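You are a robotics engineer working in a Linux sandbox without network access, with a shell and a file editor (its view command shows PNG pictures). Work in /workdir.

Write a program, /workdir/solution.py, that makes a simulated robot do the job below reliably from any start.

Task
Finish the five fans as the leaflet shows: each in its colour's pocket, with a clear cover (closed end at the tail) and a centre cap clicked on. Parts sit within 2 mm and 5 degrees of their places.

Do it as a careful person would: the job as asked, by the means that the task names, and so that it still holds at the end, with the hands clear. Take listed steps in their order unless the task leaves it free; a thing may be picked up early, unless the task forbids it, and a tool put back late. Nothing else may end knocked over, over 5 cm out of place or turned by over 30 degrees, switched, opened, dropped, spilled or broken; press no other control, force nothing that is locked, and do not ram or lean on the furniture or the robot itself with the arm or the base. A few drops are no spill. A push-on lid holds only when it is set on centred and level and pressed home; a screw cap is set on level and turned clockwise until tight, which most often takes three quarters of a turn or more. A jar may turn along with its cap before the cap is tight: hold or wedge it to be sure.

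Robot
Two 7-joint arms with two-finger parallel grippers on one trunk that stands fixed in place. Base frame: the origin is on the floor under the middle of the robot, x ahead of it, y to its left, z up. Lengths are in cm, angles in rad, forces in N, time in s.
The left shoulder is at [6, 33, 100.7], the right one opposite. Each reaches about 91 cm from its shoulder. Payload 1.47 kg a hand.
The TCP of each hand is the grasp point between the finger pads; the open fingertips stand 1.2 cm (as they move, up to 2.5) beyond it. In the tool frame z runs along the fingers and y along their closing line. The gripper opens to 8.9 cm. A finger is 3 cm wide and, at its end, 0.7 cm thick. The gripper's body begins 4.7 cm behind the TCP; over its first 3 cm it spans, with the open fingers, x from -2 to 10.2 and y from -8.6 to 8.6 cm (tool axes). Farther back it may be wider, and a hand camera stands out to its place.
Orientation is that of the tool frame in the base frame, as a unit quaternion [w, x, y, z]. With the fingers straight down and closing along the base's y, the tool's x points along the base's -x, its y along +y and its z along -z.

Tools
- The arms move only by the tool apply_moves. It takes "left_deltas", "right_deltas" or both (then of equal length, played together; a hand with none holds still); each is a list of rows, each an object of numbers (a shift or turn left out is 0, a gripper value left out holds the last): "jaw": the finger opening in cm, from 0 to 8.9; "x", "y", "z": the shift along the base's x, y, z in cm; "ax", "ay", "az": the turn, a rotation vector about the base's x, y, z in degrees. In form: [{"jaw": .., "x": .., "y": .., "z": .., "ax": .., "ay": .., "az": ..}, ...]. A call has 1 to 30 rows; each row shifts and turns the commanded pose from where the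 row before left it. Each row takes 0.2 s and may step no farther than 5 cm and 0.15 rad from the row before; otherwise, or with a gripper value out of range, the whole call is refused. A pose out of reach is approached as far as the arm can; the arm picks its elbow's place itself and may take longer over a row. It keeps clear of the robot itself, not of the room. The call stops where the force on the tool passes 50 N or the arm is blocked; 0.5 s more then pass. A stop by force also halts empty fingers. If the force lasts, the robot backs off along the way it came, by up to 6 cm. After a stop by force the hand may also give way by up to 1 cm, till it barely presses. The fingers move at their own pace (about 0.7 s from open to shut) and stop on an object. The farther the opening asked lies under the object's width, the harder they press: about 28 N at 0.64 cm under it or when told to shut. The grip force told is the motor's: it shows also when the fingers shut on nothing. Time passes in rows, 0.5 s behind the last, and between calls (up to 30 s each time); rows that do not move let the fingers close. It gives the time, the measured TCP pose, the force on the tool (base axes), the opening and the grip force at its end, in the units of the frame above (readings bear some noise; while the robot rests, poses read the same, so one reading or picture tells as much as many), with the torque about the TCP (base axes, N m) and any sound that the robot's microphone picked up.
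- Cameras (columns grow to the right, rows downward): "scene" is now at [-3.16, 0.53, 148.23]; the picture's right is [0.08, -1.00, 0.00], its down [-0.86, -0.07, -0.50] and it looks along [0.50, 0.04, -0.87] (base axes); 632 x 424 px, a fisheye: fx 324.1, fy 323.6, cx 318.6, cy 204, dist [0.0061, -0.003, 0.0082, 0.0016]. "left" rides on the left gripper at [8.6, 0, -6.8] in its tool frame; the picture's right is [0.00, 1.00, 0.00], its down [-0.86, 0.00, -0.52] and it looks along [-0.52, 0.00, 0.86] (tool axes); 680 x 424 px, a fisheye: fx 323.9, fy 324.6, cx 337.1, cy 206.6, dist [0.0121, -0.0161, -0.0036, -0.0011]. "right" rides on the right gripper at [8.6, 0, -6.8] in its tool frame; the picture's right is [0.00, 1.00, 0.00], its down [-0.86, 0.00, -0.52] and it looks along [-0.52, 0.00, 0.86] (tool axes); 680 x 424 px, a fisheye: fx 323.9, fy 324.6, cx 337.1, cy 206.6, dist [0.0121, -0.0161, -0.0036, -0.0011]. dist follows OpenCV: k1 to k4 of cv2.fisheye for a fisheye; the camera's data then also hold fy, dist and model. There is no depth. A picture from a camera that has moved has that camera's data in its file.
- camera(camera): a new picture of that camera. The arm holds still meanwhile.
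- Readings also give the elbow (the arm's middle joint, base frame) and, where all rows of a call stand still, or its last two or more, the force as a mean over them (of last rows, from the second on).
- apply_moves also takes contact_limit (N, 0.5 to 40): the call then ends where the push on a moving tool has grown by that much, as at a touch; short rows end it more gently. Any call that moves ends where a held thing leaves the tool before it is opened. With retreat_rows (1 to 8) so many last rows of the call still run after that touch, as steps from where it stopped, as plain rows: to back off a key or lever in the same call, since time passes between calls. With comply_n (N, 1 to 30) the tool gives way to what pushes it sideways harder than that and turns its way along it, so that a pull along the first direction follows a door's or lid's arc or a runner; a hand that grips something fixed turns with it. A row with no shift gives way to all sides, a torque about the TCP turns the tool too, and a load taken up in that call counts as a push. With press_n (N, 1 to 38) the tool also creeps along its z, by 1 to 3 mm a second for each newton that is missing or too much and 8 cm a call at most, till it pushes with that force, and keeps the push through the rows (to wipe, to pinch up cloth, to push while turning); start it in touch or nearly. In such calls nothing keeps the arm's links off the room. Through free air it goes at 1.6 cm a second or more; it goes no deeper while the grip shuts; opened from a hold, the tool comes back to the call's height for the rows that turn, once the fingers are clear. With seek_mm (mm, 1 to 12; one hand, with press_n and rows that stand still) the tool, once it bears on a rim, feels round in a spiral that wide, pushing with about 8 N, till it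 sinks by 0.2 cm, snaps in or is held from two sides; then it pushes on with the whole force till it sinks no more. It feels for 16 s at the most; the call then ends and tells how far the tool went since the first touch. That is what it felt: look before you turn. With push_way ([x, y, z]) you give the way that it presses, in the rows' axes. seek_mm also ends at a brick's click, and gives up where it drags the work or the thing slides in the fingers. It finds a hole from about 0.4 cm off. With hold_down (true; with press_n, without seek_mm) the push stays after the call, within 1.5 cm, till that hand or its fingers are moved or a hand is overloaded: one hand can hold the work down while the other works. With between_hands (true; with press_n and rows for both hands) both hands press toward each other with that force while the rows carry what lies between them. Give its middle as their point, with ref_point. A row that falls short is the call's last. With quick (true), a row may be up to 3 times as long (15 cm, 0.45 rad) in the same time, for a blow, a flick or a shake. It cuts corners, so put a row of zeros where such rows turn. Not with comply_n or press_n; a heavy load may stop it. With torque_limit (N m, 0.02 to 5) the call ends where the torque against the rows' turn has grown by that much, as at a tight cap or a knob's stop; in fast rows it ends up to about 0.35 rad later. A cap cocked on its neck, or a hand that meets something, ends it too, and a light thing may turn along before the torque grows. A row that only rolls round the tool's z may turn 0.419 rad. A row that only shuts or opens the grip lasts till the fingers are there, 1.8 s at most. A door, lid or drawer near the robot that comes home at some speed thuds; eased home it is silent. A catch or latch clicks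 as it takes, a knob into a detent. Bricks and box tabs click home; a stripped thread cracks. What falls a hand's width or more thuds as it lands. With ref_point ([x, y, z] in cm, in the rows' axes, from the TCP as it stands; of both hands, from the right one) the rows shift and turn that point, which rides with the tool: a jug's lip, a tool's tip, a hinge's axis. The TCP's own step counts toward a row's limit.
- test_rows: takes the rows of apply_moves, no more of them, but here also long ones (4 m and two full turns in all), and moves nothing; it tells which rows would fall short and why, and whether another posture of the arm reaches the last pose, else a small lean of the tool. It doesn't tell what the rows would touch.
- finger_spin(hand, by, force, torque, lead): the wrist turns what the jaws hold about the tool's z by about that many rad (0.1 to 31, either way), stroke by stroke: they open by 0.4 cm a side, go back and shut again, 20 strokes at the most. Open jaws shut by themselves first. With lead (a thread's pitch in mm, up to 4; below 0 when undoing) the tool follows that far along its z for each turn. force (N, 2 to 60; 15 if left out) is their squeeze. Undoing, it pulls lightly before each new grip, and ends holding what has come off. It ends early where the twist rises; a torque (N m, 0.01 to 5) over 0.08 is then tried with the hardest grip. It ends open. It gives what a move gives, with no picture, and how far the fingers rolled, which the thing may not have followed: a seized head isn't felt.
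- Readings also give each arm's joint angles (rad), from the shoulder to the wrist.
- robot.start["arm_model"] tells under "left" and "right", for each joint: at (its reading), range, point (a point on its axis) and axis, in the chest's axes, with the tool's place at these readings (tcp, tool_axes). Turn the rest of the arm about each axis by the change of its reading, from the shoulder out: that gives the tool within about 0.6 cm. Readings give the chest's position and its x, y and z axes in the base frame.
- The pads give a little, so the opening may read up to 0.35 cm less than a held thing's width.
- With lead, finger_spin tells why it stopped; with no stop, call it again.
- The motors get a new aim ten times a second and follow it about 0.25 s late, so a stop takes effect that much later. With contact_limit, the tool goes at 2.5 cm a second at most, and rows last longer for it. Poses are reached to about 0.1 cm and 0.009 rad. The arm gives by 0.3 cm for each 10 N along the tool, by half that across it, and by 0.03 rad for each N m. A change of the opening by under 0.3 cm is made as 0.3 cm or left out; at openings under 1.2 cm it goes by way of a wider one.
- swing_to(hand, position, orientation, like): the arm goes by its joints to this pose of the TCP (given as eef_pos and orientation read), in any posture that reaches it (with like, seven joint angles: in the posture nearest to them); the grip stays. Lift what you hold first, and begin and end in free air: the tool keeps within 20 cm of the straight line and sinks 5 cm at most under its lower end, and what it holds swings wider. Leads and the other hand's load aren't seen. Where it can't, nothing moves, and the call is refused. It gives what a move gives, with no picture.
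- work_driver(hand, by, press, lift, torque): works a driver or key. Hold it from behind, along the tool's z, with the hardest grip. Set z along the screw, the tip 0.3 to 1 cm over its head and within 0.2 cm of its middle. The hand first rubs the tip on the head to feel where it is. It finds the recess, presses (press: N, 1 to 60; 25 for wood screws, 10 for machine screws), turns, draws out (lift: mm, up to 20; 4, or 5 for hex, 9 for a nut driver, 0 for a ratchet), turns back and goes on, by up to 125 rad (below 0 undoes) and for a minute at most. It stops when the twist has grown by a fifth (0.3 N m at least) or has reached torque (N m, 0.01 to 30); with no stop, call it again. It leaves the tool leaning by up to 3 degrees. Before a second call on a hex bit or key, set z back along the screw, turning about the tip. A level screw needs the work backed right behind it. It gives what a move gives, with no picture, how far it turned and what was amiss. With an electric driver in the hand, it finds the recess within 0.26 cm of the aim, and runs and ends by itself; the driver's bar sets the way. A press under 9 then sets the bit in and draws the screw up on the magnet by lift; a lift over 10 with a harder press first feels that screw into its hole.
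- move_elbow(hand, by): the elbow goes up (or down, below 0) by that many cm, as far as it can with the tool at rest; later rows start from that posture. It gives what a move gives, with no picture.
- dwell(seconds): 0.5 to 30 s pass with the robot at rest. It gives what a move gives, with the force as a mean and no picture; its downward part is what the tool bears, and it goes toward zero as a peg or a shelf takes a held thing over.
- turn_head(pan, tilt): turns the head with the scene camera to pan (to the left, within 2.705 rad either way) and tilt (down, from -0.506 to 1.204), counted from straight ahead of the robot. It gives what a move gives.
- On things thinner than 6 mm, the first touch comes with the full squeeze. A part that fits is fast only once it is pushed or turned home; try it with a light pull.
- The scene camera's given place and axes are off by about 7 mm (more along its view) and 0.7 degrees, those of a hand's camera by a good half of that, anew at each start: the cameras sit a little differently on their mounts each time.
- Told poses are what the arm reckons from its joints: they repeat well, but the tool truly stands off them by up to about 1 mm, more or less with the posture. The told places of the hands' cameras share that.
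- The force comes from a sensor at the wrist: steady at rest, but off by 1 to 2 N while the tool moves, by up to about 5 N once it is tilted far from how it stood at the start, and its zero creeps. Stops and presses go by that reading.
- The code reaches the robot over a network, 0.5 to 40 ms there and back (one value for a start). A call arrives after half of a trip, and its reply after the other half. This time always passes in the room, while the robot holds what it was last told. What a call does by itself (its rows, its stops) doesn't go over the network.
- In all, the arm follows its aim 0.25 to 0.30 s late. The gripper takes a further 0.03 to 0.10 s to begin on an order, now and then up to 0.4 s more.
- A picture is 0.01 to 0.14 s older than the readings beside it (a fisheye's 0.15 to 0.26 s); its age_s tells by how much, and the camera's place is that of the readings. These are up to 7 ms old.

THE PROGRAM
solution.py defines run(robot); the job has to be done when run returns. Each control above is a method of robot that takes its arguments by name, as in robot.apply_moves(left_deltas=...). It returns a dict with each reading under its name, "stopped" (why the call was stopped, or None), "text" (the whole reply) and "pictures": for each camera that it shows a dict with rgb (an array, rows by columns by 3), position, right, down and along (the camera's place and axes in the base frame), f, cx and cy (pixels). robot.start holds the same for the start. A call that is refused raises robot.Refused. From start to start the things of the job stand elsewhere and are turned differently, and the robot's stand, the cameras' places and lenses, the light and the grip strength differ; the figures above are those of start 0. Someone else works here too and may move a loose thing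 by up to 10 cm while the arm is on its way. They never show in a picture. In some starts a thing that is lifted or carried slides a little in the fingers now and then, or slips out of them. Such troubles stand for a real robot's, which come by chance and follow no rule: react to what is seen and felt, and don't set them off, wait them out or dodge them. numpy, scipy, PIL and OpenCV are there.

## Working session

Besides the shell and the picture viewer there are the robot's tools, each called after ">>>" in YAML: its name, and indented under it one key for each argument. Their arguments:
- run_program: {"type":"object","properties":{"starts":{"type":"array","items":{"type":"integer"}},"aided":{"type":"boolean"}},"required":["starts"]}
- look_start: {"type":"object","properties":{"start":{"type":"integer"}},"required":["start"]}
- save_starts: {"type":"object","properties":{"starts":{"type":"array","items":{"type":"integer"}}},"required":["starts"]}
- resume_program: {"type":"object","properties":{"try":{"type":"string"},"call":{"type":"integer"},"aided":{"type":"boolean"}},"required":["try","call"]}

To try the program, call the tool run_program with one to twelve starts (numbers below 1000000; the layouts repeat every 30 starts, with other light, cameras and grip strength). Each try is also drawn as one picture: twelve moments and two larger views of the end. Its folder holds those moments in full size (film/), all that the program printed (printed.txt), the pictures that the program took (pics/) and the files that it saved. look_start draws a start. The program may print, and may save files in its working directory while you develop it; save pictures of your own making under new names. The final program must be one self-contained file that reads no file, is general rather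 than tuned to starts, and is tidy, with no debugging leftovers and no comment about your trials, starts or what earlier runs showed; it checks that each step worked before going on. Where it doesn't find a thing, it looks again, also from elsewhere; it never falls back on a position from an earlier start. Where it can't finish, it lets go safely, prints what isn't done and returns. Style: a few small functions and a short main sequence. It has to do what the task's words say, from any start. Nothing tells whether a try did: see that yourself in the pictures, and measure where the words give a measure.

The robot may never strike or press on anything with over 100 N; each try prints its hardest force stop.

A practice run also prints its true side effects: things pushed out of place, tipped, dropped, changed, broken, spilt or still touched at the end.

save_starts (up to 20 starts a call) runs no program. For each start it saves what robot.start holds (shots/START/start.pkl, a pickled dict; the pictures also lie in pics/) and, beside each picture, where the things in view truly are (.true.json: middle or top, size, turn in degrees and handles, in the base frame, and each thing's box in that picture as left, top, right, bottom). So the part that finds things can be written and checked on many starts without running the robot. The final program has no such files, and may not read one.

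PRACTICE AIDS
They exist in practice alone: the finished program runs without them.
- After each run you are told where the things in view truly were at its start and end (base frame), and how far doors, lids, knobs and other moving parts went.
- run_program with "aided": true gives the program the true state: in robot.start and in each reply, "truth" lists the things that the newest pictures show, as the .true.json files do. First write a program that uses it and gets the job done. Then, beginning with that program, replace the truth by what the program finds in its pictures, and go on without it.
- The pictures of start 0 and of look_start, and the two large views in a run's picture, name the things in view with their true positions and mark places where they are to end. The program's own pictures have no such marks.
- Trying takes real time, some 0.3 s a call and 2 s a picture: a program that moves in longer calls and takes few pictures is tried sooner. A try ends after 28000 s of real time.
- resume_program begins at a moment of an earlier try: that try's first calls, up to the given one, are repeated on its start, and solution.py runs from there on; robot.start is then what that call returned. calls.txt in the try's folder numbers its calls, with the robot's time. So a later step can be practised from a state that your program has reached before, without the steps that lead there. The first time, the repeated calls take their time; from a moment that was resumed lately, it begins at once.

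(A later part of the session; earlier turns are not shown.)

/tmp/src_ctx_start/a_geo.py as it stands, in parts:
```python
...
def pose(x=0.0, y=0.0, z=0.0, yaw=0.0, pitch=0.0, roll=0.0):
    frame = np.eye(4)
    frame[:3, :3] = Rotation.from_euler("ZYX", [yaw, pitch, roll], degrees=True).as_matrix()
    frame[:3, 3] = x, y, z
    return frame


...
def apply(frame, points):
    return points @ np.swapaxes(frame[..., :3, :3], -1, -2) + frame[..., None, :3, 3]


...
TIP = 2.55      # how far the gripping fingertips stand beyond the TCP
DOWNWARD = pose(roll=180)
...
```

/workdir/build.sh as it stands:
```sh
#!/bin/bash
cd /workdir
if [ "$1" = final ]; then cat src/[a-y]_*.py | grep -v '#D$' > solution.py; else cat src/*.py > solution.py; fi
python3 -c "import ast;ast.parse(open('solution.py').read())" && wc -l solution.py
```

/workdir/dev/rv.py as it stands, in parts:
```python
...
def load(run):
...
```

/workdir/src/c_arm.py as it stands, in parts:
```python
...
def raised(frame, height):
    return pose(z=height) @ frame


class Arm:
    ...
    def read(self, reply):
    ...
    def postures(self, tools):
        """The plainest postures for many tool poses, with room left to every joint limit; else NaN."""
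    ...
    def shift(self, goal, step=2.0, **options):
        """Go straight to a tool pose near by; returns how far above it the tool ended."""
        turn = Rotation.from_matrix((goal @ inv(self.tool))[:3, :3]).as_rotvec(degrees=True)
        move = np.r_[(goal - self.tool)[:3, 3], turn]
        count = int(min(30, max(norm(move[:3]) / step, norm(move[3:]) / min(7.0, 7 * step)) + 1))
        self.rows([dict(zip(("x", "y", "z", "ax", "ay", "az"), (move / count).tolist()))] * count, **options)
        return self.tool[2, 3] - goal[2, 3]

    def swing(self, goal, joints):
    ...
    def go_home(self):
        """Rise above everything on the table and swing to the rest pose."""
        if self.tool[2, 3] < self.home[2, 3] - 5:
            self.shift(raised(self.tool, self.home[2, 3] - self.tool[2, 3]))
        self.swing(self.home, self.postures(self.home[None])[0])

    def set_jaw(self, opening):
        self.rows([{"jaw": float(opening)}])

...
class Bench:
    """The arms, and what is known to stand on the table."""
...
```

```bash
cd /workdir; cat > dev/pm.py <<'EOF'
# usage: pm.py RUN out cols crop(x0,y0,x1,y1|-) scale n...
import sys,glob,cv2,numpy as np
run,out,cols,crop,sc=sys.argv[1:6]; ims=[]
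for n in sys.argv[6:]:
    f=glob.glob(f'/workdir/runs/{run}/pics/{int(n):03d}_*.png')[0]; im=cv2.imread(f)
    if crop!='-': x0,y0,x1,y1=map(int,crop.split(',')); im=im[y0:y1,x0:x1]
    im=cv2.resize(im,None,fx=float(sc),fy=float(sc),interpolation=cv2.INTER_CUBIC); cv2.putText(im,n,(5,18),0,.6,(0,255,255),2); ims.append(im)
cols=int(cols)
while len(ims)%cols: ims.append(ims[0]*0)
cv2.imwrite('/workdir/v/'+out,np.vstack([np.hstack(ims[i:i+cols]) for i in range(0,len(ims),cols)]))
EOF
python3 dev/pm.py 033_start125 a.png 4 200,130,480,400 1.2 484 487 505 508 527 530 562 565 584 587 605 609; for n in 484 487 505 508 527 530 562 565 584 587 605 609; do cut -c1-150 runs/033_start125/pics/${n}_right.json; echo; done | grep .
```

```text
{"position": [61.3, -38.94, 90.01], "right": [-0.0832, -0.9966, 0.0025], "down": [-0.978, 0.0821, 0.1918], "along": [-0.1913, 0.0136, -0.9815], "f": 3
{"position": [61.08, -39.12, 86.49], "right": [-0.092, -0.9957, 0.0021], "down": [-0.9771, 0.0907, 0.1927], "along": [-0.1921, 0.0157, -0.9812], "f": 
{"position": [61.22, -44.36, 89.93], "right": [-0.1732, -0.9848, 0.0021], "down": [-0.9666, 0.1705, 0.1915], "along": [-0.189, 0.0311, -0.9815], "f": 
{"position": [61.15, -44.35, 86.39], "right": [-0.1729, -0.985, 0.002], "down": [-0.9666, 0.17, 0.1916], "along": [-0.189, 0.0312, -0.9814], "f": 323.
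{"position": [59.63, -38.84, 90.85], "right": [-0.0856, -0.9964, -0.0029], "down": [-0.9961, 0.0856, 0.0245], "along": [-0.0241, 0.0049, -0.9997], "f"
{"position": [59.41, -38.81, 87.39], "right": [-0.085, -0.9964, 0.0054], "down": [-0.9963, 0.0851, 0.0161], "along": [-0.0166, -0.004, -0.9999], "f": 
{"position": [62.8, -43.45, 88.65], "right": [0.0022, -1.0, 0.0016], "down": [-0.9337, -0.0015, 0.3581], "along": [-0.3581, -0.0023, -0.9337], "f": 32
{"position": [62.74, -43.44, 85.09], "right": [0.0023, -1.0, 0.0012], "down": [-0.9309, -0.0018, 0.3655], "along": [-0.3655, -0.002, -0.9309], "f": 32
{"position": [62.96, -43.49, 88.65], "right": [0.0031, -1.0, -0.0004], "down": [-0.9327, -0.003, 0.3606], "along": [-0.3606, -0.0008, -0.9327], "f": 3
{"position": [62.83, -43.53, 85.18], "right": [0.0035, -1.0, -0.0004], "down": [-0.9328, -0.0034, 0.3605], "along": [-0.3605, -0.0009, -0.9328], "f": 
{"position": [61.73, -44.56, 89.93], "right": [-0.174, -0.9847, -0.0012], "down": [-0.9664, 0.1705, 0.1924], "along": [-0.1893, 0.0346, -0.9813], "f":
{"position": [61.67, -44.56, 86.42], "right": [-0.1737, -0.9848, -0.0011], "down": [-0.9664, 0.1703, 0.1925], "along": [-0.1894, 0.0345, -0.9813], "f"
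```

View /workdir/v/a.png

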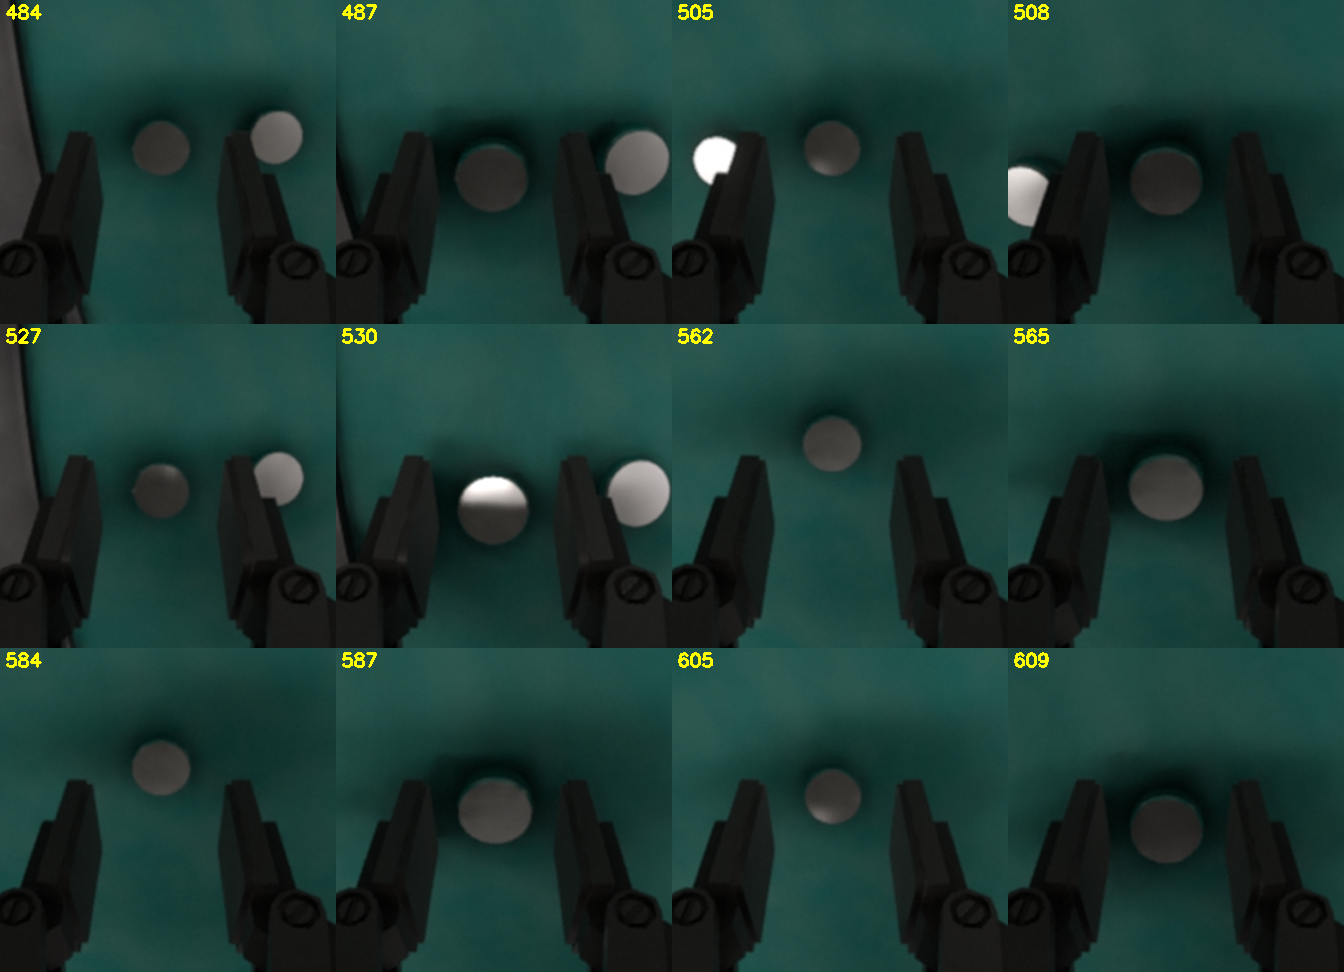

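```bash
cd /workdir; cat > solution.py <<'EOF'
def run(robot):
    print(robot.start["text"][:900])
    r = robot.apply_moves(right_deltas=[{"jaw": 1.5}])
    print(r["text"][:1200])
    r = robot.dwell(seconds=1)
    print({k: v for k, v in r.items() if k.startswith("right")})
    robot.camera(camera="right")
    r = robot.apply_moves(right_deltas=[{"z": 1.0}]*3)
    print({k: v for k, v in r.items() if k.startswith("right")}, r["stopped"])
    robot.camera(camera="right")
EOF
```

```text
(no output)
```

>>> resume_program:
  try: "033_start125"
  call: 463
  aided: true

```text
start 125: the program ran to its end; ended at 669 s after 5 calls; force stops 0; side effects: none; picture: runs/034_start125/film.png
truly, at the start (base frame, cm): unfinished fan middle [78.0, 39.8, 77.4], turned -91.0 degrees; unfinished fan middle [52.8, 32.8, 77.4], turned -92.0 degrees; unfinished fan middle [76.6, 32.1, 77.4], turned -92.0 degrees; unfinished fan middle [53.7, 42.7, 77.4], turned -105.0 degrees; unfinished fan middle [82.3, 53.8, 77.4], turned -69.0 degrees; handle cover middle [48.1, -22.2, 75.0], turned 5.0 degrees; centre cap middle [55.8, -43.5, 74.4], turned -8.0 degrees; handle cover middle [54.1, -22.0, 75.0], turned 0.0 degrees; centre cap middle [47.9, -36.9, 74.4], turned 173.0 degrees; handle cover middle [60.1, -21.8, 75.0], turned 3.0 degrees; centre cap middle [55.7, -38.6, 74.4], turned 131.0 degrees; handle cover middle [66.1, -21.6, 75.0], turned -2.0 degrees; centre cap middle [66.0, -37.5, 74.4], turned -13.0 degrees; handle cover middle [72.1, -21.4, 75.0], turned 4.0 degrees; centre cap middle [74.8, -40.3, 74.4], turned 50.0 degrees; flat parts tray middle [60.2, -23.9, 74.4], turned -88.0 degrees
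truly, at the end (base frame, cm): unfinished fan middle [63.7, 22.0, 78.4], turned -90.0 degrees; unfinished fan middle [63.6, 14.5, 78.4], turned -90.0 degrees; unfinished fan middle [63.6, 7.1, 78.4], turned -90.0 degrees; unfinished fan middle [63.7, -0.5, 78.4], turned -90.0 degrees; unfinished fan middle [63.6, -8.0, 78.4], turned -90.0 degrees; handle cover middle [60.9, 22.0, 78.1], turned -90.0 degrees; centre cap middle [56.0, -43.6, 74.4], turned -8.0 degrees; handle cover middle [60.9, 14.5, 78.1], turned -90.0 degrees; centre cap middle [68.4, 22.0, 81.7], turned -136.0 degrees; handle cover middle [60.9, 7.0, 78.1], turned -90.0 degrees; centre cap middle [55.9, -38.6, 74.4], turned 131.0 degrees; handle cover middle [60.9, -0.5, 78.1], turned -90.0 degrees; centre cap middle [66.0, -37.5, 74.4], turned -13.0 degrees; handle cover middle [60.8, -8.0, 78.1], turned -90.0 degrees; centre cap middle [74.8, -40.3, 74.4], turned 50.0 degrees; flat parts tray middle [60.2, -23.9, 74.4], turned -88.0 degrees
, 0.981, 0.172, 0.085]
left_force: [0.3, 0.4, 0.6]
left_wrist_torque: [-0.07, 0.06, -0.03]
left_width: 0.0
left_finger_force: 22.6
left_joint angles: [-0.529, -0.501, -0.021, 2.347, 0.024, 1.126, -0.209]
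left_elbow: [-2.2, 28.3, 128.9]
right_eef_pos: [55.39, -43.34, 77.15]
right_orientation: [0.014, 0.981, -0.086, 0.171]
right_force: [0.4, 0.0, 0.5]
right_wrist_torque: [0.01, 0.08, -0.01]
right_width: 3.74
right_finger_force: 0.0
right_joint angles: [-0.225, 0.342, 0.024, 2.409, 0.066, 0.045, -0.096]
right_elbow: [20.41, -36.2, 126.51]
right joints allow a turn about the tool's z of: [4.014, -4.014]
chest position: [-0.0, 0.01, 100.7]
chest axes: [[1.0, 0.0, 0.0], [0.0, 1.0, 0.0], [0.0, 0.0, 1.0]]
head pan, tilt: [-0.002, 0.899]
time: 666.5
left_eef_pos: [38.08, 52.01, 104.03]
left_orientation: [-0.016, 0.981, 0.172, 0.085]
left_force: [0.3, 0.4, 0.8]
left_mean force: [0.39, 0.38, 0.7]
left_wrist_torque: [-0.07, 0.06, -0.03]
left_width: 0.0
left_finger_force: 22.4
left_joint angles: [-0.529, -0.501, -0.021, 2.347, 0.024, 1.126, -0.209]
left_elbow: [-2.2, 28.3, 128.9]
right_eef_pos: [55.44, -43.36, 77.42]
right_orientation: [0.015, 0.982, -0.085, 0.17]
right_force: [0.4, 0.1, 1.3]
right_mean force: [-1.08, 0.43, 4.57]
right_wrist_torque: [0.04, 0.12, 0.01]
right_width: 1.52
right_finger_force: 0.0
right_joint angles: [-0.222, 0.335, 0.021, 2.405, 0.063, 0.059, -0.093]
right_elbow: [20.3, -36.11, 126.61]
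right joints allow a turn about the tool's z of: [4.014, -3.84]
chest position: [-0.0, 0.01, 100.7]
chest axes: [[1.0, 0.0, 0.0], [0.0, 1.0, 0.0], [0.0, 0.0, 1.0]]
head pan, tilt: [-0.002, 0.899]
stopped in row 1 (right hand): the held thing left the tool; the commanded pose is now the measured one
{'right_eef_pos': [55.45, -43.37, 77.42], 'right_orientation': [0.015, 0.982, -0.085, 0.17], 'right_force': [0.4, 0.3, 0.9], 'right_mean force': [0.35, 0.17, 1.14], 'right_wrist_torque': [-0.02, 0.09, -0.01], 'right_width': 1.52, 'right_finger_force': 0.1, 'right_joint angles': [-0.222, 0.335, 0.021, 2.405, 0.065, 0.059, -0.093], 'right_elbow': [20.3, -36.11, 126.61]}
{'right_eef_pos': [55.41, -43.38, 80.37], 'right_orientation': [0.015, 0.982, -0.085, 0.17], 'right_force': [0.4, 0.3, 0.4], 'right_wrist_torque': [-0.03, 0.07, -0.02], 'right_width': 1.52, 'right_finger_force': 0.0, 'right_joint angles': [-0.211, 0.248, 0.009, 2.41, 0.056, 0.141, -0.086], 'right_elbow': [17.99, -35.49, 127.78], "right joints allow a turn about the tool's z of": [4.014, -3.84]} None
```

```bash
cd /workdir; cat > solution.py <<'EOF'
import numpy as np
def run(robot):
    P = np.array(robot.start["right_eef_pos"])
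    def show(tag, r): print(tag, np.round(np.array(r["right_eef_pos"]) - P, 2), r["right_force"], r.get("right_mean force"), r["right_width"], r["right_finger_force"], (r["stopped"] or "")[:60]); return r
    def go(r, d, **k): d = P + d - np.array(r["right_eef_pos"]); return robot.apply_moves(right_deltas=[dict(x=d[0]/5, y=d[1]/5, z=d[2]/5)]*5, **k)
    r = show("touch", robot.apply_moves(right_deltas=[{"z": -0.05}]*16, contact_limit=3))
    r = show("rest", robot.dwell(seconds=0.5))
    for dz, jaw in [(-0.1, 1.5), (-0.2, 1.5), (0, 2.0), (0, 1.8), (0.1, 2.0), (0, 1.5)]:
        r = show("at", go(r, (0, 0, dz)))
        r = show(f"close {dz} {jaw}", robot.apply_moves(right_deltas=[{"jaw": jaw}]))
        r = show("  rest", robot.dwell(seconds=0.5))
        t = robot.camera(camera="right")["truth"]; print([(x["centre"], x["tilt"]) for x in t if "cap" in x["name"] and x["centre"][1] < -42])
        r = robot.apply_moves(right_deltas=[{"jaw": 3.8}])
EOF
```

```text
(no output)
```

>>> resume_program:
  try: "033_start125"
  call: 463
  aided: true

```text
start 125: the program ran to its end; ended at 698 s after 32 calls; force stops 1, the hardest at 50 N; side effects: none; picture: runs/035_start125/film.png
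truly, at the start (base frame, cm): unfinished fan middle [78.0, 39.8, 77.4], turned -91.0 degrees; unfinished fan middle [52.8, 32.8, 77.4], turned -92.0 degrees; unfinished fan middle [76.6, 32.1, 77.4], turned -92.0 degrees; unfinished fan middle [53.7, 42.7, 77.4], turned -105.0 degrees; unfinished fan middle [82.3, 53.8, 77.4], turned -69.0 degrees; handle cover middle [48.1, -22.2, 75.0], turned 5.0 degrees; centre cap middle [55.8, -43.5, 74.4], turned -8.0 degrees; handle cover middle [54.1, -22.0, 75.0], turned 0.0 degrees; centre cap middle [47.9, -36.9, 74.4], turned 173.0 degrees; handle cover middle [60.1, -21.8, 75.0], turned 3.0 degrees; centre cap middle [55.7, -38.6, 74.4], turned 131.0 degrees; handle cover middle [66.1, -21.6, 75.0], turned -2.0 degrees; centre cap middle [66.0, -37.5, 74.4], turned -13.0 degrees; handle cover middle [72.1, -21.4, 75.0], turned 4.0 degrees; centre cap middle [74.8, -40.3, 74.4], turned 50.0 degrees; flat parts tray middle [60.2, -23.9, 74.4], turned -88.0 degrees
truly, at the end (base frame, cm): unfinished fan middle [63.7, 22.0, 78.4], turned -90.0 degrees; unfinished fan middle [63.6, 14.5, 78.4], turned -90.0 degrees; unfinished fan middle [63.6, 7.1, 78.4], turned -90.0 degrees; unfinished fan middle [63.7, -0.5, 78.4], turned -90.0 degrees; unfinished fan middle [63.6, -8.0, 78.4], turned -90.0 degrees; handle cover middle [60.9, 22.0, 78.1], turned -90.0 degrees; centre cap middle [56.3, -43.6, 74.4], turned -10.0 degrees; handle cover middle [60.9, 14.5, 78.1], turned -90.0 degrees; centre cap middle [68.4, 22.0, 81.7], turned -136.0 degrees; handle cover middle [60.9, 7.0, 78.1], turned -90.0 degrees; centre cap middle [55.9, -38.6, 74.4], turned 131.0 degrees; handle cover middle [60.9, -0.5, 78.1], turned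 -90.0 degrees; centre cap middle [66.0, -37.5, 74.4], turned -13.0 degrees; handle cover middle [60.8, -8.0, 78.1], turned -90.0 degrees; centre cap middle [74.8, -40.3, 74.4], turned 50.0 degrees; flat parts tray middle [60.2, -23.9, 74.4], turned -88.0 degrees
touch [-0.01 -0.01 -0.57] [0.4, 0.2, 0.8] None 3.74 0.1 stopped in row 14 (right hand): the force on the tool change
rest [-0.01 -0.01 -0.57] [0.3, 0.3, 0.6] [0.38, 0.24, 0.65] 3.74 0.0 
at [-0.02  0.01 -0.16] [0.3, -0.1, 0.5] None 3.74 0.0 
close -0.1 1.5 [0.08 0.03 0.21] [-0.5, 0.9, 6.2] [-0.32, 0.63, 4.41] 1.56 1.0 
  rest [0.08 0.03 0.21] [-0.5, 1.0, 6.2] [-0.5, 0.88, 6.16] 1.56 1.8 
[([56.0, -43.5, 74.4], 0)]
at [-0.06  0.   -0.55] [0.1, 0.2, 0.9] None 3.78 0.1 
close -0.2 1.5 [ 0.01 -0.01 -0.48] [0.0, 0.0, 3.1] [-0.05, 0.05, 2.3] 2.42 27.7 
  rest [ 0.01 -0.01 -0.48] [0.0, 0.2, 2.9] [0.03, 0.08, 3.06] 2.42 27.4 
[([56.1, -43.6, 74.5], 0)]
at [-0.06  0.05 -0.06] [0.4, 0.2, 0.7] None 3.74 0.0 
close 0 2.0 [-0.08  0.01  0.03] [0.6, -0.5, 2.2] [0.32, -0.18, 1.68] 1.99 0.4 
  rest [-0.08  0.01  0.02] [1.0, -0.9, 2.5] [0.75, -0.72, 2.4] 1.99 0.3 
[([56.1, -43.6, 74.4], 0)]
at [0.05 0.02 0.  ] [0.5, 0.2, 0.5] None 3.78 0.1 
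close 0 1.8 [ 0.04 -0.02  0.21] [-0.7, -0.2, 2.9] [-0.25, 0.26, 1.93] 1.76 0.2 stopped in row 1 (right hand): the force on the tool passed 
  rest [0.03 0.   0.2 ] [-0.6, -0.2, 3.1] [-0.72, -0.3, 3.04] 1.76 0.0 
[([56.2, -43.4, 74.6], 6)]
at [ 0.03 -0.01  0.1 ] [0.5, 0.1, 0.4] None 3.74 0.1 
close 0.1 2.0 [ 0.03 -0.01  0.1 ] [0.6, 0.1, 0.7] [0.48, 0.12, 0.56] 1.95 0.1 
  rest [ 0.03 -0.01  0.1 ] [0.5, 0.1, 0.5] [0.49, 0.12, 0.59] 1.95 0.1 
[([56.3, -43.5, 74.4], 0)]
at [-0.05 -0.01  0.01] [0.5, 0.4, 0.7] None 3.74 0.2 
close 0 1.5 [-0.05 -0.02  0.1 ] [0.8, 0.2, 3.1] [0.44, 0.37, 2.3] 1.48 0.1 
  rest [-0.06 -0.01  0.09] [0.8, 0.3, 3.2] [0.81, 0.23, 3.13] 1.48 0.0 
[([56.3, -43.6, 74.5], 0)]
```

```bash
cd /workdir; cat dev/mkexp.sh; cat > /tmp/x.py <<'EOF'
def exp(robot):
    bench = Bench(robot)
    for arm in bench.arms: arm.go_home()
    for arm in bench.arms:
        out = []
        for jaw, tilt in [(3.8, 0), (3.8, 10), (3.8, 20), (3.8, 30), (3.8, 57), (2.4, 0), (2.4, 20)]:
            tool = pose(44, 4 * arm.side, 74, -40 * arm.side) @ pose(pitch=-tilt) @ DOWNWARD @ pose(1.5 * (tilt > 0), 0, -TIP)
            g = raised(tool, 6)
            j = arm.postures(g[None])[0]
            if np.isnan(j).any(): out.append(None); continue
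            arm.swing(g, j); arm.set_jaw(jaw)
            arm.shift(raised(tool, 0.6), 1.0)
            arm.shift(raised(tool, -0.8), 0.05, contact_limit=3)
            arm.read(robot.dwell(seconds=0.5))
            z = apply(arm.tool, np.array([[x, 0, TIP] for x in (-1.5, 1.5)]))[:, 2].min() - 74
            out.append((jaw, tilt, round(float(z), 2), round(float(arm.force), 1)))
            arm.shift(g)
        print(arm.name, out)
        arm.go_home()
EOF
./build.sh; dev/mkexp.sh /tmp/x.py; tail -5 solution.py
```

```text
#!/bin/bash
# usage: dev/mkexp.sh file.py : library + experiment (defines exp(robot))
cd /workdir; cat src/[a-y]_*.py $1 > /tmp/e.py; echo "run = exp" >> /tmp/e.py; cat /tmp/e.py src/z_debug.py > solution.py
python3 -c "import ast;ast.parse(open('solution.py').read())"
1348 solution.py
    _S["log"] = open("notes.txt", "w"); t0 = _time.process_time(); w0 = _time.time()
    try: _run(_Spy(robot))
    except Exception: note(_tb.format_exc()); print("CRASH", _tb.format_exc()[-400:])
    note("cpu", _time.process_time() - t0, "wall", _time.time() - w0)
    _pickle.dump({k: _S[k] for k in ("views", "fits", "fix")}, open("dbg.pkl", "wb"))
```

>>> run_program:
  starts: [125,120,123,126]
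  aided: true

```text
start 125: the program crashed; ended at 172 s after 91 calls; force stops 0; side effects: none; picture: runs/036_start125/film.png
truly, at the start (base frame, cm): unfinished fan middle [78.0, 39.8, 77.4], turned -91.0 degrees; unfinished fan middle [52.8, 32.8, 77.4], turned -92.0 degrees; unfinished fan middle [76.6, 32.1, 77.4], turned -92.0 degrees; unfinished fan middle [53.7, 42.7, 77.4], turned -105.0 degrees; unfinished fan middle [82.3, 53.8, 77.4], turned -69.0 degrees; handle cover middle [48.1, -22.2, 75.0], turned 5.0 degrees; centre cap middle [55.8, -43.5, 74.4], turned -8.0 degrees; handle cover middle [54.1, -22.0, 75.0], turned 0.0 degrees; centre cap middle [47.9, -36.9, 74.4], turned 173.0 degrees; handle cover middle [60.1, -21.8, 75.0], turned 3.0 degrees; centre cap middle [55.7, -38.6, 74.4], turned 131.0 degrees; handle cover middle [66.1, -21.6, 75.0], turned -2.0 degrees; centre cap middle [66.0, -37.5, 74.4], turned -13.0 degrees; handle cover middle [72.1, -21.4, 75.0], turned 4.0 degrees; centre cap middle [74.8, -40.3, 74.4], turned 50.0 degrees; flat parts tray middle [60.2, -23.9, 74.4], turned -88.0 degrees
truly, at the end (base frame, cm): unfinished fan middle [78.0, 39.8, 77.4], turned -91.0 degrees; unfinished fan middle [52.8, 32.8, 77.4], turned -92.0 degrees; unfinished fan middle [76.6, 32.1, 77.4], turned -92.0 degrees; unfinished fan middle [53.7, 42.7, 77.4], turned -105.0 degrees; unfinished fan middle [82.3, 53.8, 77.4], turned -69.0 degrees; handle cover middle [48.1, -22.2, 75.0], turned 5.0 degrees; centre cap middle [55.8, -43.5, 74.4], turned -8.0 degrees; handle cover middle [54.1, -22.0, 75.0], turned 0.0 degrees; centre cap middle [47.9, -36.9, 74.4], turned 173.0 degrees; handle cover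 middle [60.1, -21.8, 75.0], turned 3.0 degrees; centre cap middle [55.7, -38.6, 74.4], turned 131.0 degrees; handle cover middle [66.1, -21.6, 75.0], turned -2.0 degrees; centre cap middle [66.0, -37.5, 74.4], turned -13.0 degrees; handle cover middle [72.1, -21.4, 75.0], turned 4.0 degrees; centre cap middle [74.8, -40.3, 74.4], turned 50.0 degrees; push button middle [54.8, 71.0, 74.4], turned -90.0 degrees
left [(3.8, 0, -0.1, 0.7), (3.8, 10, -0.11, 0.5), (3.8, 20, -0.11, 0.5), (3.8, 30, -0.11, 1.6), (3.8, 57, -0.05, 1.3), (2.4, 0, -0.06, 0.4), (2.4, 20, -0.06, 0.4)]
right [(3.8, 0, -0.32, 0.2), (3.8, 10, -0.3, 0.4), (3.8, 20, -0.3, 0.5), (3.8, 30, -0.3, 0.3), (3.8, 57, -0.26, 0.7), (2.4, 0, -0.23, 0.2), (2.4, 20, -0.23, 0.1)]
Traceback (most recent call last):
  File "solution.py", line 1368, in run
    _pickle.dump({k: _S[k] for k in ("views", "fits", "fix")}, open("dbg.pkl", "wb"))
                     ~~^^^
KeyError: 'fix'

start 120: the program crashed; ended at 160 s after 90 calls; force stops 0; side effects: none; picture: runs/036_start120/film.png
truly, at the start (base frame, cm): unfinished fan middle [72.3, 42.5, 77.4], turned 78.0 degrees; unfinished fan middle [51.7, 32.7, 77.4], turned -90.0 degrees; unfinished fan middle [74.1, 33.6, 77.4], turned -90.0 degrees; unfinished fan middle [52.1, 43.6, 77.4], turned -81.0 degrees; unfinished fan middle [65.2, 54.7, 77.4], turned -79.0 degrees; handle cover middle [49.3, -23.1, 75.0], turned 3.0 degrees; centre cap middle [34.9, -29.6, 74.4], turned 51.0 degrees; handle cover middle [55.3, -23.1, 75.0], turned -2.0 degrees; centre cap middle [49.0, -41.1, 74.4], turned -68.0 degrees; handle cover middle [61.3, -23.1, 75.0], turned 1.0 degrees; centre cap middle [58.5, -40.3, 74.4], turned -146.0 degrees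; handle cover middle [67.3, -23.1, 75.0], turned -4.0 degrees; centre cap middle [68.6, -38.3, 74.4], turned 66.0 degrees; handle cover middle [74.0, -24.2, 75.0], turned 169.0 degrees; centre cap middle [89.1, -30.0, 74.4], turned -25.0 degrees; flat parts tray middle [61.3, -25.2, 74.4], turned -90.0 degrees
truly, at the end (base frame, cm): unfinished fan middle [72.3, 42.5, 77.4], turned 78.0 degrees; unfinished fan middle [51.7, 32.7, 77.4], turned -90.0 degrees; unfinished fan middle [74.1, 33.6, 77.4], turned -90.0 degrees; unfinished fan middle [52.1, 43.6, 77.4], turned -81.0 degrees; unfinished fan middle [65.2, 54.7, 77.4], turned -79.0 degrees; handle cover middle [49.3, -23.1, 75.0], turned 3.0 degrees; centre cap middle [34.9, -29.6, 74.4], turned 51.0 degrees; handle cover middle [55.3, -23.1, 75.0], turned -2.0 degrees; centre cap middle [49.0, -41.1, 74.4], turned -68.0 degrees; handle cover middle [61.3, -23.1, 75.0], turned 1.0 degrees; centre cap middle [58.5, -40.3, 74.4], turned -146.0 degrees; handle cover middle [67.3, -23.1, 75.0], turned -4.0 degrees; centre cap middle [68.6, -38.3, 74.4], turned 66.0 degrees; handle cover middle [74.0, -24.2, 75.0], turned 169.0 degrees; centre cap middle [89.1, -30.0, 74.4], turned -25.0 degrees; push button middle [49.8, 71.0, 74.4], turned -90.0 degrees
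left [(3.8, 0, -0.1, 0.5), (3.8, 10, 0.4, 1.3), (3.8, 20, -0.08, 0.8), (3.8, 30, -0.09, 1.1), (3.8, 57, -0.05, 2.5), (2.4, 0, -0.01, 0.5), (2.4, 20, -0.03, 0.9)]
right [(3.8, 0, -0.1, 0.2), (3.8, 10, 0.4, 0.5), (3.8, 20, -0.11, 1.0), (3.8, 30, -0.13, 2.1), (3.8, 57, -0.06, 1.7), (2.4, 0, -0.02, 0.8), (2.4, 20, -0.03, 0.8)]
Traceback (most recent call last):
  File "solution.py", line 1368, in run
    _pickle.dump({k: _S[k] for k in ("views", "fits", "fix")}, open("dbg.pkl", "wb"))
                     ~~^^^
KeyError: 'fix'

start 123: the program crashed; ended at 166 s after 90 calls; force stops 0; side effects: none; picture: runs/036_start123/film.png
truly, at the start (base frame, cm): unfinished fan middle [83.0, 38.9, 77.4], turned 98.0 degrees; unfinished fan middle [57.3, 27.8, 77.4], turned -92.0 degrees; unfinished fan middle [77.9, 27.4, 77.4], turned -92.0 degrees; unfinished fan middle [65.7, 38.0, 77.4], turned -65.0 degrees; unfinished fan middle [56.6, 52.5, 77.4], turned 78.0 degrees; handle cover middle [54.3, -28.1, 75.0], turned 3.0 degrees; centre cap middle [54.3, -36.2, 74.8], turned -90.0 degrees; handle cover middle [60.3, -28.1, 75.0], turned -2.0 degrees; centre cap middle [52.4, -42.7, 74.4], turned -11.0 degrees; handle cover middle [66.3, -28.1, 75.0], turned 1.0 degrees; centre cap middle [74.2, -43.8, 74.4], turned -16.0 degrees; handle cover middle [72.3, -28.1, 75.0], turned -4.0 degrees; centre cap middle [73.9, -36.2, 74.8], turned 111.0 degrees; handle cover middle [87.0, -27.5, 74.6], turned -6.0 degrees; centre cap middle [84.9, -41.2, 74.4], turned -23.0 degrees; flat parts tray middle [66.3, -30.2, 74.4], turned -90.0 degrees
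truly, at the end (base frame, cm): unfinished fan middle [83.0, 38.9, 77.4], turned 98.0 degrees; unfinished fan middle [57.3, 27.8, 77.4], turned -92.0 degrees; unfinished fan middle [77.9, 27.4, 77.4], turned -92.0 degrees; unfinished fan middle [65.7, 38.0, 77.4], turned -65.0 degrees; unfinished fan middle [56.6, 52.5, 77.4], turned 78.0 degrees; handle cover middle [54.3, -28.1, 75.0], turned 3.0 degrees; centre cap middle [54.3, -36.2, 74.8], turned -90.0 degrees; handle cover middle [60.3, -28.1, 75.0], turned -2.0 degrees; centre cap middle [52.4, -42.7, 74.4], turned -11.0 degrees; handle cover middle [66.3, -28.1, 75.0], turned 1.0 degrees; centre cap middle [74.2, -43.8, 74.4], turned -16.0 degrees; handle cover middle [72.3, -28.1, 75.0], turned -4.0 degrees; centre cap middle [73.9, -36.2, 74.8], turned 111.0 degrees; handle cover middle [87.0, -27.5, 74.6], turned -6.0 degrees; centre cap middle [84.9, -41.2, 74.4], turned -23.0 degrees; push button middle [54.8, 66.0, 74.4], turned -90.0 degrees
left [(3.8, 0, -0.13, 0.1), (3.8, 10, -0.15, 0.9), (3.8, 20, -0.11, 0.8), (3.8, 30, -0.13, 0.5), (3.8, 57, -0.07, 0.8), (2.4, 0, -0.05, 0.2), (2.4, 20, -0.05, 0.5)]
right [(3.8, 0, -0.13, 0.3), (3.8, 10, -0.13, 0.5), (3.8, 20, -0.14, 0.9), (3.8, 30, -0.13, 1.3), (3.8, 57, -0.08, 2.2), (2.4, 0, -0.07, 0.6), (2.4, 20, -0.04, 1.1)]
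Traceback (most recent call last):
  File "solution.py", line 1368, in run
    _pickle.dump({k: _S[k] for k in ("views", "fits", "fix")}, open("dbg.pkl", "wb"))
                     ~~^^^
KeyError: 'fix'

start 126: the program crashed; ended at 164 s after 91 calls; force stops 0; side effects: none; picture: runs/036_start126/film.png
truly, at the start (base frame, cm): unfinished fan middle [88.1, 30.4, 77.4], turned 89.0 degrees; unfinished fan middle [58.9, 22.9, 77.4], turned -88.0 degrees; unfinished fan middle [75.6, 21.1, 77.4], turned -95.0 degrees; unfinished fan middle [57.3, 33.7, 77.4], turned -96.0 degrees; unfinished fan middle [78.2, 42.2, 77.4], turned 44.0 degrees; handle cover middle [53.6, -32.1, 75.0], turned 5.0 degrees; centre cap middle [53.8, -40.2, 74.8], turned -88.0 degrees; handle cover middle [59.5, -32.0, 75.0], turned 0.0 degrees; centre cap middle [59.4, -44.6, 74.4], turned -8.0 degrees; handle cover middle [65.5, -31.8, 75.0], turned 3.0 degrees; centre cap middle [63.5, -49.0, 74.4], turned 108.0 degrees; handle cover middle [71.5, -31.6, 75.0], turned -2.0 degrees; centre cap middle [71.4, -50.0, 74.4], turned 160.0 degrees; handle cover middle [92.4, -39.4, 74.6], turned 105.0 degrees; centre cap middle [77.8, -39.5, 74.8], turned -88.0 degrees; flat parts tray middle [65.6, -33.9, 74.4], turned -88.0 degrees
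truly, at the end (base frame, cm): unfinished fan middle [88.1, 30.4, 77.4], turned 89.0 degrees; unfinished fan middle [58.9, 22.9, 77.4], turned -88.0 degrees; unfinished fan middle [75.6, 21.1, 77.4], turned -95.0 degrees; unfinished fan middle [57.3, 33.7, 77.4], turned -96.0 degrees; unfinished fan middle [78.2, 42.2, 77.4], turned 44.0 degrees; handle cover middle [53.6, -32.1, 75.0], turned 5.0 degrees; centre cap middle [53.8, -40.2, 74.8], turned -88.0 degrees; handle cover middle [59.5, -32.0, 75.0], turned 0.0 degrees; centre cap middle [59.4, -44.6, 74.4], turned -8.0 degrees; handle cover middle [65.5, -31.8, 75.0], turned 3.0 degrees; centre cap middle [63.5, -49.0, 74.4], turned 108.0 degrees; handle cover middle [71.5, -31.6, 75.0], turned -2.0 degrees; centre cap middle [71.4, -50.0, 74.4], turned 160.0 degrees; handle cover middle [92.4, -39.4, 74.6], turned 105.0 degrees; centre cap middle [77.8, -39.5, 74.8], turned -88.0 degrees; push button middle [59.8, 61.0, 74.4], turned -90.0 degrees
left [(3.8, 0, -0.13, 0.6), (3.8, 10, -0.12, 0.1), (3.8, 20, -0.12, 0.4), (3.8, 30, -0.12, 0.4), (3.8, 57, -0.06, 1.6), (2.4, 0, -0.05, 0.6), (2.4, 20, -0.02, 0.4)]
right [(3.8, 0, -0.13, 0.4), (3.8, 10, -0.14, 0.4), (3.8, 20, -0.11, 1.0), (3.8, 30, -0.11, 0.4), (3.8, 57, -0.09, 0.8), (2.4, 0, -0.06, 0.4), (2.4, 20, -0.07, 0.7)]
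Traceback (most recent call last):
  File "solution.py", line 1368, in run
    _pickle.dump({k: _S[k] for k in ("views", "fits", "fix")}, open("dbg.pkl", "wb"))
                     ~~^^^
KeyError: 'fix'
```

```bash
cd /workdir; sed -i 's/_pickle.dump({k: _S\[k\] for k/_pickle.dump({k: _S.get(k) for k/' src/z_debug.py; python3 - <<'EOF'
import glob,json,os
fs=sorted(glob.glob('/workdir/runs/033_start128/pics/*.json'),key=lambda f:int(os.path.basename(f).split('_')[0]))
cams=[l.split() for l in open('/workdir/runs/033_start128/calls.txt') if 'camera' in l]
for f,c in zip(fs[3:],cams):
    if 640<float(c[1])<1330: print(os.path.basename(f)[:-5],c[0],c[1],[round(x) for x in json.load(open(f))['position']],end=' | ')
EOF
```

```text
497_right 451 640.6 [61, -16, 91] | 522_right 475 676.2 [77, -29, 102] | 525_right 478 678.8 [66, -42, 93] | 532_right 485 690.1 [89, -34, 90] | 535_right 488 693.4 [89, -34, 86] | 545_right 498 705.3 [60, -23, 93] | 562_right 514 731.9 [45, -56, 89] | 565_right 517 735.2 [45, -56, 85] | 577_right 528 748.3 [68, 7, 94] | 590_right 541 766.0 [61, -51, 89] | 593_right 544 769.1 [61, -51, 85] | 604_right 555 781.8 [68, -1, 95] | 616_right 566 798.4 [62, -54, 89] | 619_right 569 801.7 [62, -54, 85] | 629_right 579 813.7 [68, -8, 95] | 640_right 590 828.6 [70, -52, 89] | 644_right 593 831.9 [70, -52, 85] | 654_right 603 842.3 [68, -16, 94] | 670_right 619 867.1 [82, -40, 89] | 673_right 622 870.4 [82, -40, 85] | 686_right 634 885.0 [45, -21, 113] | 689_right 637 888.3 [66, -9, 101] | 692_right 640 891.0 [66, -37, 101] | 695_right 643 895.7 [38, -11, 106] | 698_right 646 898.9 [34, 6, 101] | 701_right 649 902.3 [52, -15, 101] | 704_right 652 906.6 [49, -17, 101] | 707_right 655 909.8 [53, 6, 101] | 710_right 658 913.0 [71, -15, 101] | 716_left 663 923.6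 [27, 15, 113] | 719_left 666 926.8 [36, 49, 113] | 722_left 669 930.6 [56, 22, 101] | 725_left 672 934.1 [66, 19, 101] | 728_left 675 937.4 [72, 43, 101] | 731_left 678 941.3 [83, 22, 101] | 735_right 682 951.0 [27, -59, 113] | 738_right 685 954.2 [36, -25, 113] | 741_right 688 957.6 [56, -53, 101] | 744_right 691 960.8 [66, -55, 101] | 747_right 694 964.0 [72, -31, 101] | 750_right 697 968.1 [83, -51, 101] | 755_right 701 976.8 [28, 2, 101] | 758_right 704 979.7 [52, 0, 101] | 761_right 707 982.9 [41, -26, 113] | 764_right 710 986.1 [47, 2, 101] | 767_right 713 989.8 [71, -1, 101] | 770_right 716 993.7 [53, -22, 101] | 774_left 720 1005.2 [32, 45, 113] | 777_left 723 1008.6 [56, 37, 101] | 780_left 726 1011.3 [37, 12, 106] | 784_left 730 1016.2 [66, 39, 101] | 787_left 733 1019.7 [83, 36, 101] | 790_left 736 1022.5 [72, 15, 101] | 795_right 740 1032.5 [38, -30, 113] | 798_right 743 1036.5 [56, -37, 101] | 801_right 746 1039.8 [38, -59, 101] | 805_right 750 1045.5 [66, -35, 101] | 808_right 753 1049.1 [83, -37, 101] | 811_right 756 1052.5 [72, -59, 101] | 815_right 760 1062.2 [19, -4, 113] | 818_right 763 1066.3 [44, 6, 101] | 821_right 766 1069.2 [44, -22, 101] | 824_right 769 1072.4 [44, -7, 101] | 827_right 772 1076.1 [63, 6, 101] | 830_right 775 1079.1 [63, -22, 101] | 835_left 779 1086.4 [45, 26, 101] | 838_left 782 1088.8 [48, 43, 101] | 841_left 785 1091.6 [48, 15, 101] | 845_left 789 1096.7 [62, 29, 101] | 848_left 792 1100.4 [82, 43, 101] | 851_left 795 1102.9 [77, 16, 101] | 855_right 799 1111.6 [31, -53, 113] | 858_right 802 1114.5 [48, -31, 101] | 861_right 805 1117.9 [48, -59, 101] | 864_right 808 1122.3 [62, -45, 101] | 867_right 811 1126.0 [83, -28, 106] | 870_right 814 1129.3 [77, -57, 101] | 874_right 818 1137.3 [39, -11, 106] | 877_right 821 1139.9 [34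, 6, 101] | 881_right 824 1143.3 [52, -15, 101] | 884_right 827 1147.6 [49, -17, 101] | 887_right 830 1150.8 [53, 6, 101] | 890_right 833 1153.3 [71, -16, 101] | 894_left 837 1165.2 [27, 15, 113] | 897_left 840 1168.5 [36, 49, 113] | 900_left 843 1171.5 [56, 21, 101] | 903_left 846 1175.7 [66, 19, 101] | 906_left 849 1179.0 [72, 43, 101] | 909_left 852 1182.0 [83, 22, 101] | 913_right 856 1193.5 [27, -59, 113] | 916_right 859 1196.7 [36, -25, 113] | 919_right 862 1200.2 [56, -53, 101] | 923_right 865 1203.6 [66, -55, 101] | 926_right 868 1205.9 [72, -31, 101] | 929_right 871 1209.2 [83, -51, 101] | 933_right 875 1220.8 [28, 2, 101] | 936_right 878 1223.8 [52, 0, 101] | 939_right 881 1227.0 [41, -26, 113] | 942_right 884 1230.0 [47, 2, 101] | 945_right 887 1233.7 [71, -1, 101] | 948_right 890 1237.5 [53, -22, 101] | 952_left 894 1245.1 [32, 45, 113] | 955_left 897 1249.3 [56, 37, 101] | 958_left 900 1252.8 [37, 12, 106] | 962_left 904 1257.7 [66, 39, 101] | 965_left 907 1261.2 [83, 36, 101] | 968_left 910 1264.0 [72, 15, 101] | 973_right 914 1272.1 [38, -30, 113] | 976_right 917 1275.2 [56, -38, 101] | 979_right 920 1278.6 [38, -59, 101] | 983_right 924 1283.3 [66, -35, 101] | 986_right 927 1286.8 [83, -37, 101] | 989_right 930 1289.5 [72, -59, 101] | 993_right 934 1297.0 [19, -4, 113] | 996_right 937 1300.2 [44, 6, 101] | 999_right 940 1303.3 [44, -22, 101] | 1002_right 943 1307.0 [44, -7, 101] | 1005_right 946 1310.8 [63, 6, 101] | 1008_right 949 1313.7 [63, -22, 101] | 1012_left 953 1322.0 [45, 26, 101] | 1015_left 956 1324.4 [48, 43, 101] | 1018_left 959 1327.9 [48, 15, 101] | 
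```

```bash
cd /workdir; python3 dev/pm.py 033_start128 a.png 2 - 1 673 689 692 710 767 827
```

```text
(no output)
```

View /workdir/v/a.png

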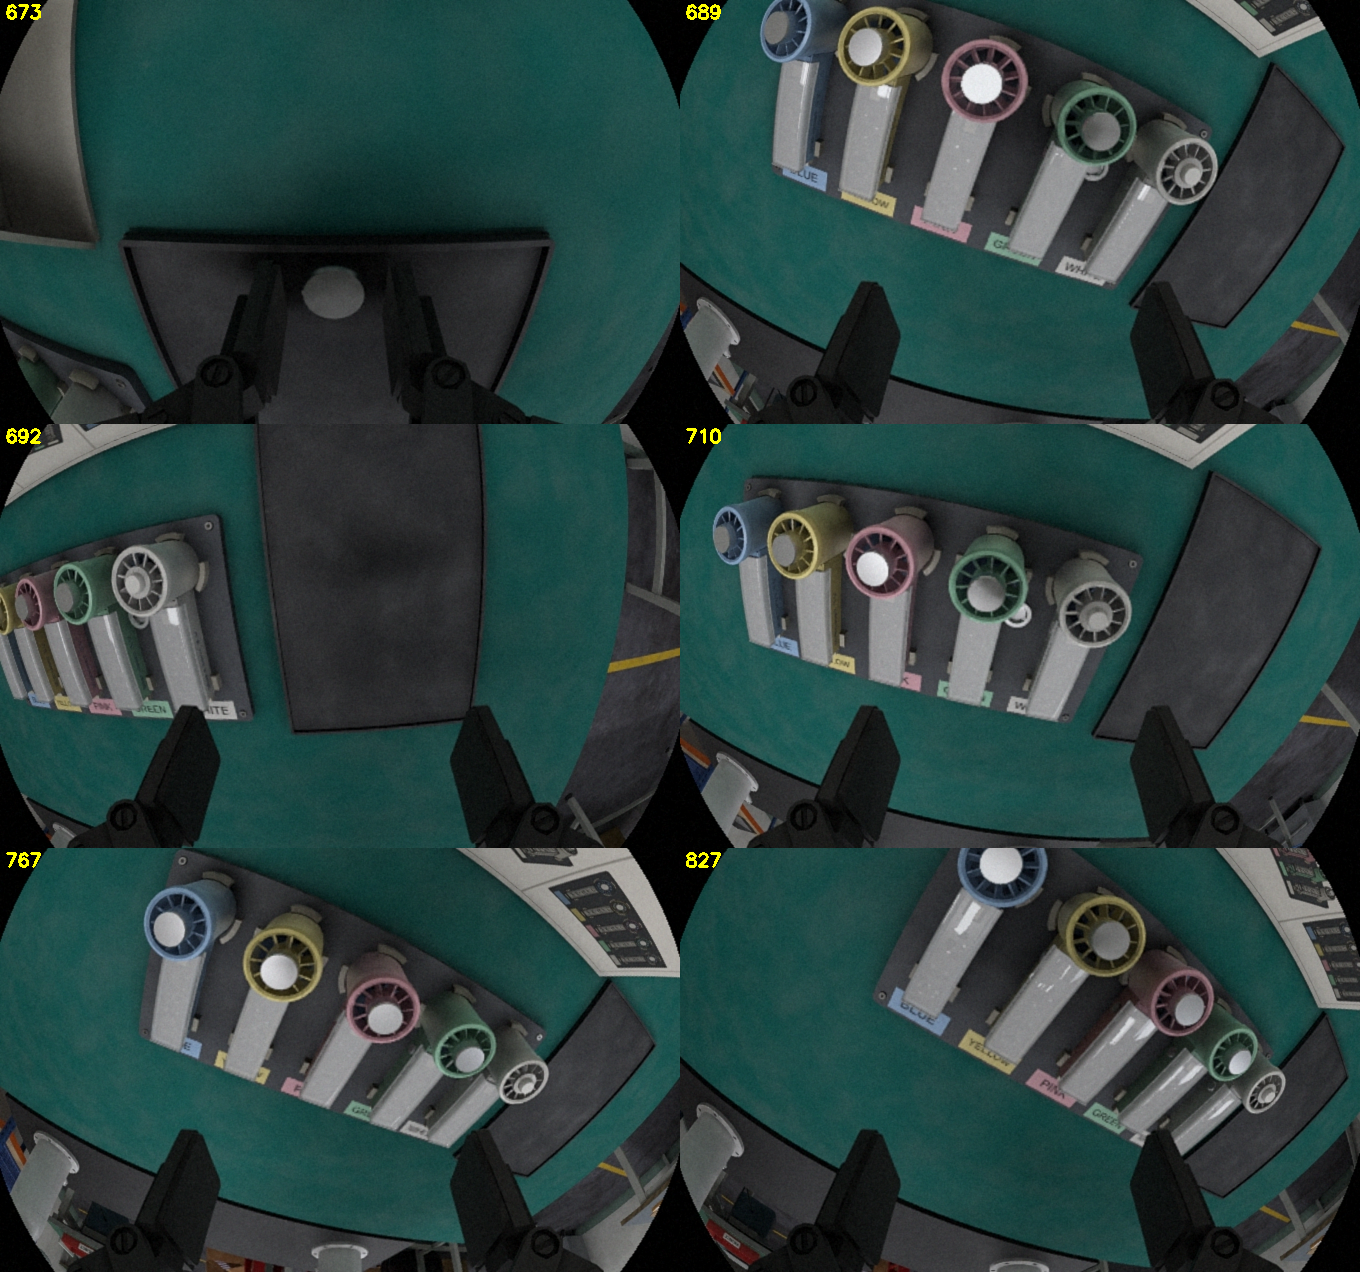

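```bash
cd /workdir; ./build.sh
```

```text
1348 solution.py
```

>>> run_program:
  starts: [124]
  aided: true

```text
start 124: the program ran to its end; ended at 1013 s after 716 calls; force stops 0; side effects: none; picture: runs/037_start124/film.png
truly, at the start (base frame, cm): unfinished fan middle [78.9, 44.3, 77.4], turned 38.0 degrees; unfinished fan middle [45.1, 24.5, 77.4], turned -67.0 degrees; unfinished fan middle [72.7, 27.8, 77.4], turned -95.0 degrees; unfinished fan middle [53.9, 38.2, 77.4], turned -95.0 degrees; unfinished fan middle [56.6, 46.6, 77.4], turned -87.0 degrees; handle cover middle [37.0, -15.9, 74.6], turned -43.0 degrees; centre cap middle [40.6, -35.3, 74.4], turned -62.0 degrees; handle cover middle [55.3, -28.1, 75.0], turned -2.0 degrees; centre cap middle [52.9, -36.4, 74.8], turned -145.0 degrees; handle cover middle [61.3, -28.1, 75.0], turned 1.0 degrees; centre cap middle [53.6, -43.5, 74.4], turned 72.0 degrees; handle cover middle [67.3, -28.1, 75.0], turned -4.0 degrees; centre cap middle [58.7, -49.7, 74.4], turned -38.0 degrees; handle cover middle [73.3, -28.1, 75.0], turned 2.0 degrees; centre cap middle [75.7, -45.3, 74.4], turned -100.0 degrees; flat parts tray middle [61.3, -30.2, 74.4], turned -90.0 degrees
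truly, at the end (base frame, cm): unfinished fan middle [58.7, 17.0, 78.4], turned -91.0 degrees; unfinished fan middle [58.7, 9.5, 78.4], turned -90.0 degrees; unfinished fan middle [58.7, 2.0, 78.4], turned -90.0 degrees; unfinished fan middle [58.7, -5.5, 78.4], turned -90.0 degrees; unfinished fan middle [58.7, -13.0, 78.4], turned -90.0 degrees; handle cover middle [55.9, 17.0, 78.1], turned -90.0 degrees; centre cap middle [63.4, 16.9, 81.7], turned -1.0 degrees; handle cover middle [55.9, 9.5, 78.1], turned -90.0 degrees; handle cover middle [55.9, 2.0, 78.1], turned -90.0 degrees; centre cap middle [63.4, 2.0, 81.7], turned 90.0 degrees; handle cover middle [55.9, -5.5, 78.1], turned -90.0 degrees; centre cap middle [63.4, -5.5, 81.7], turned -16.0 degrees; handle cover middle [55.9, -13.0, 78.1], turned -90.0 degrees; centre cap middle [63.4, -13.0, 81.7], turned -100.0 degrees; push button middle [49.8, 66.0, 74.4], turned -90.0 degrees; guard badge middle [56.3, 66.0, 74.5], turned -90.0 degrees
Setback: the cover does not lie down.
Setback: the part slipped out of the fingers.
Setback: the part slipped out of the fingers.
Setback: the part slipped out of the fingers.
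Setback: the cap is not where it should be.
```

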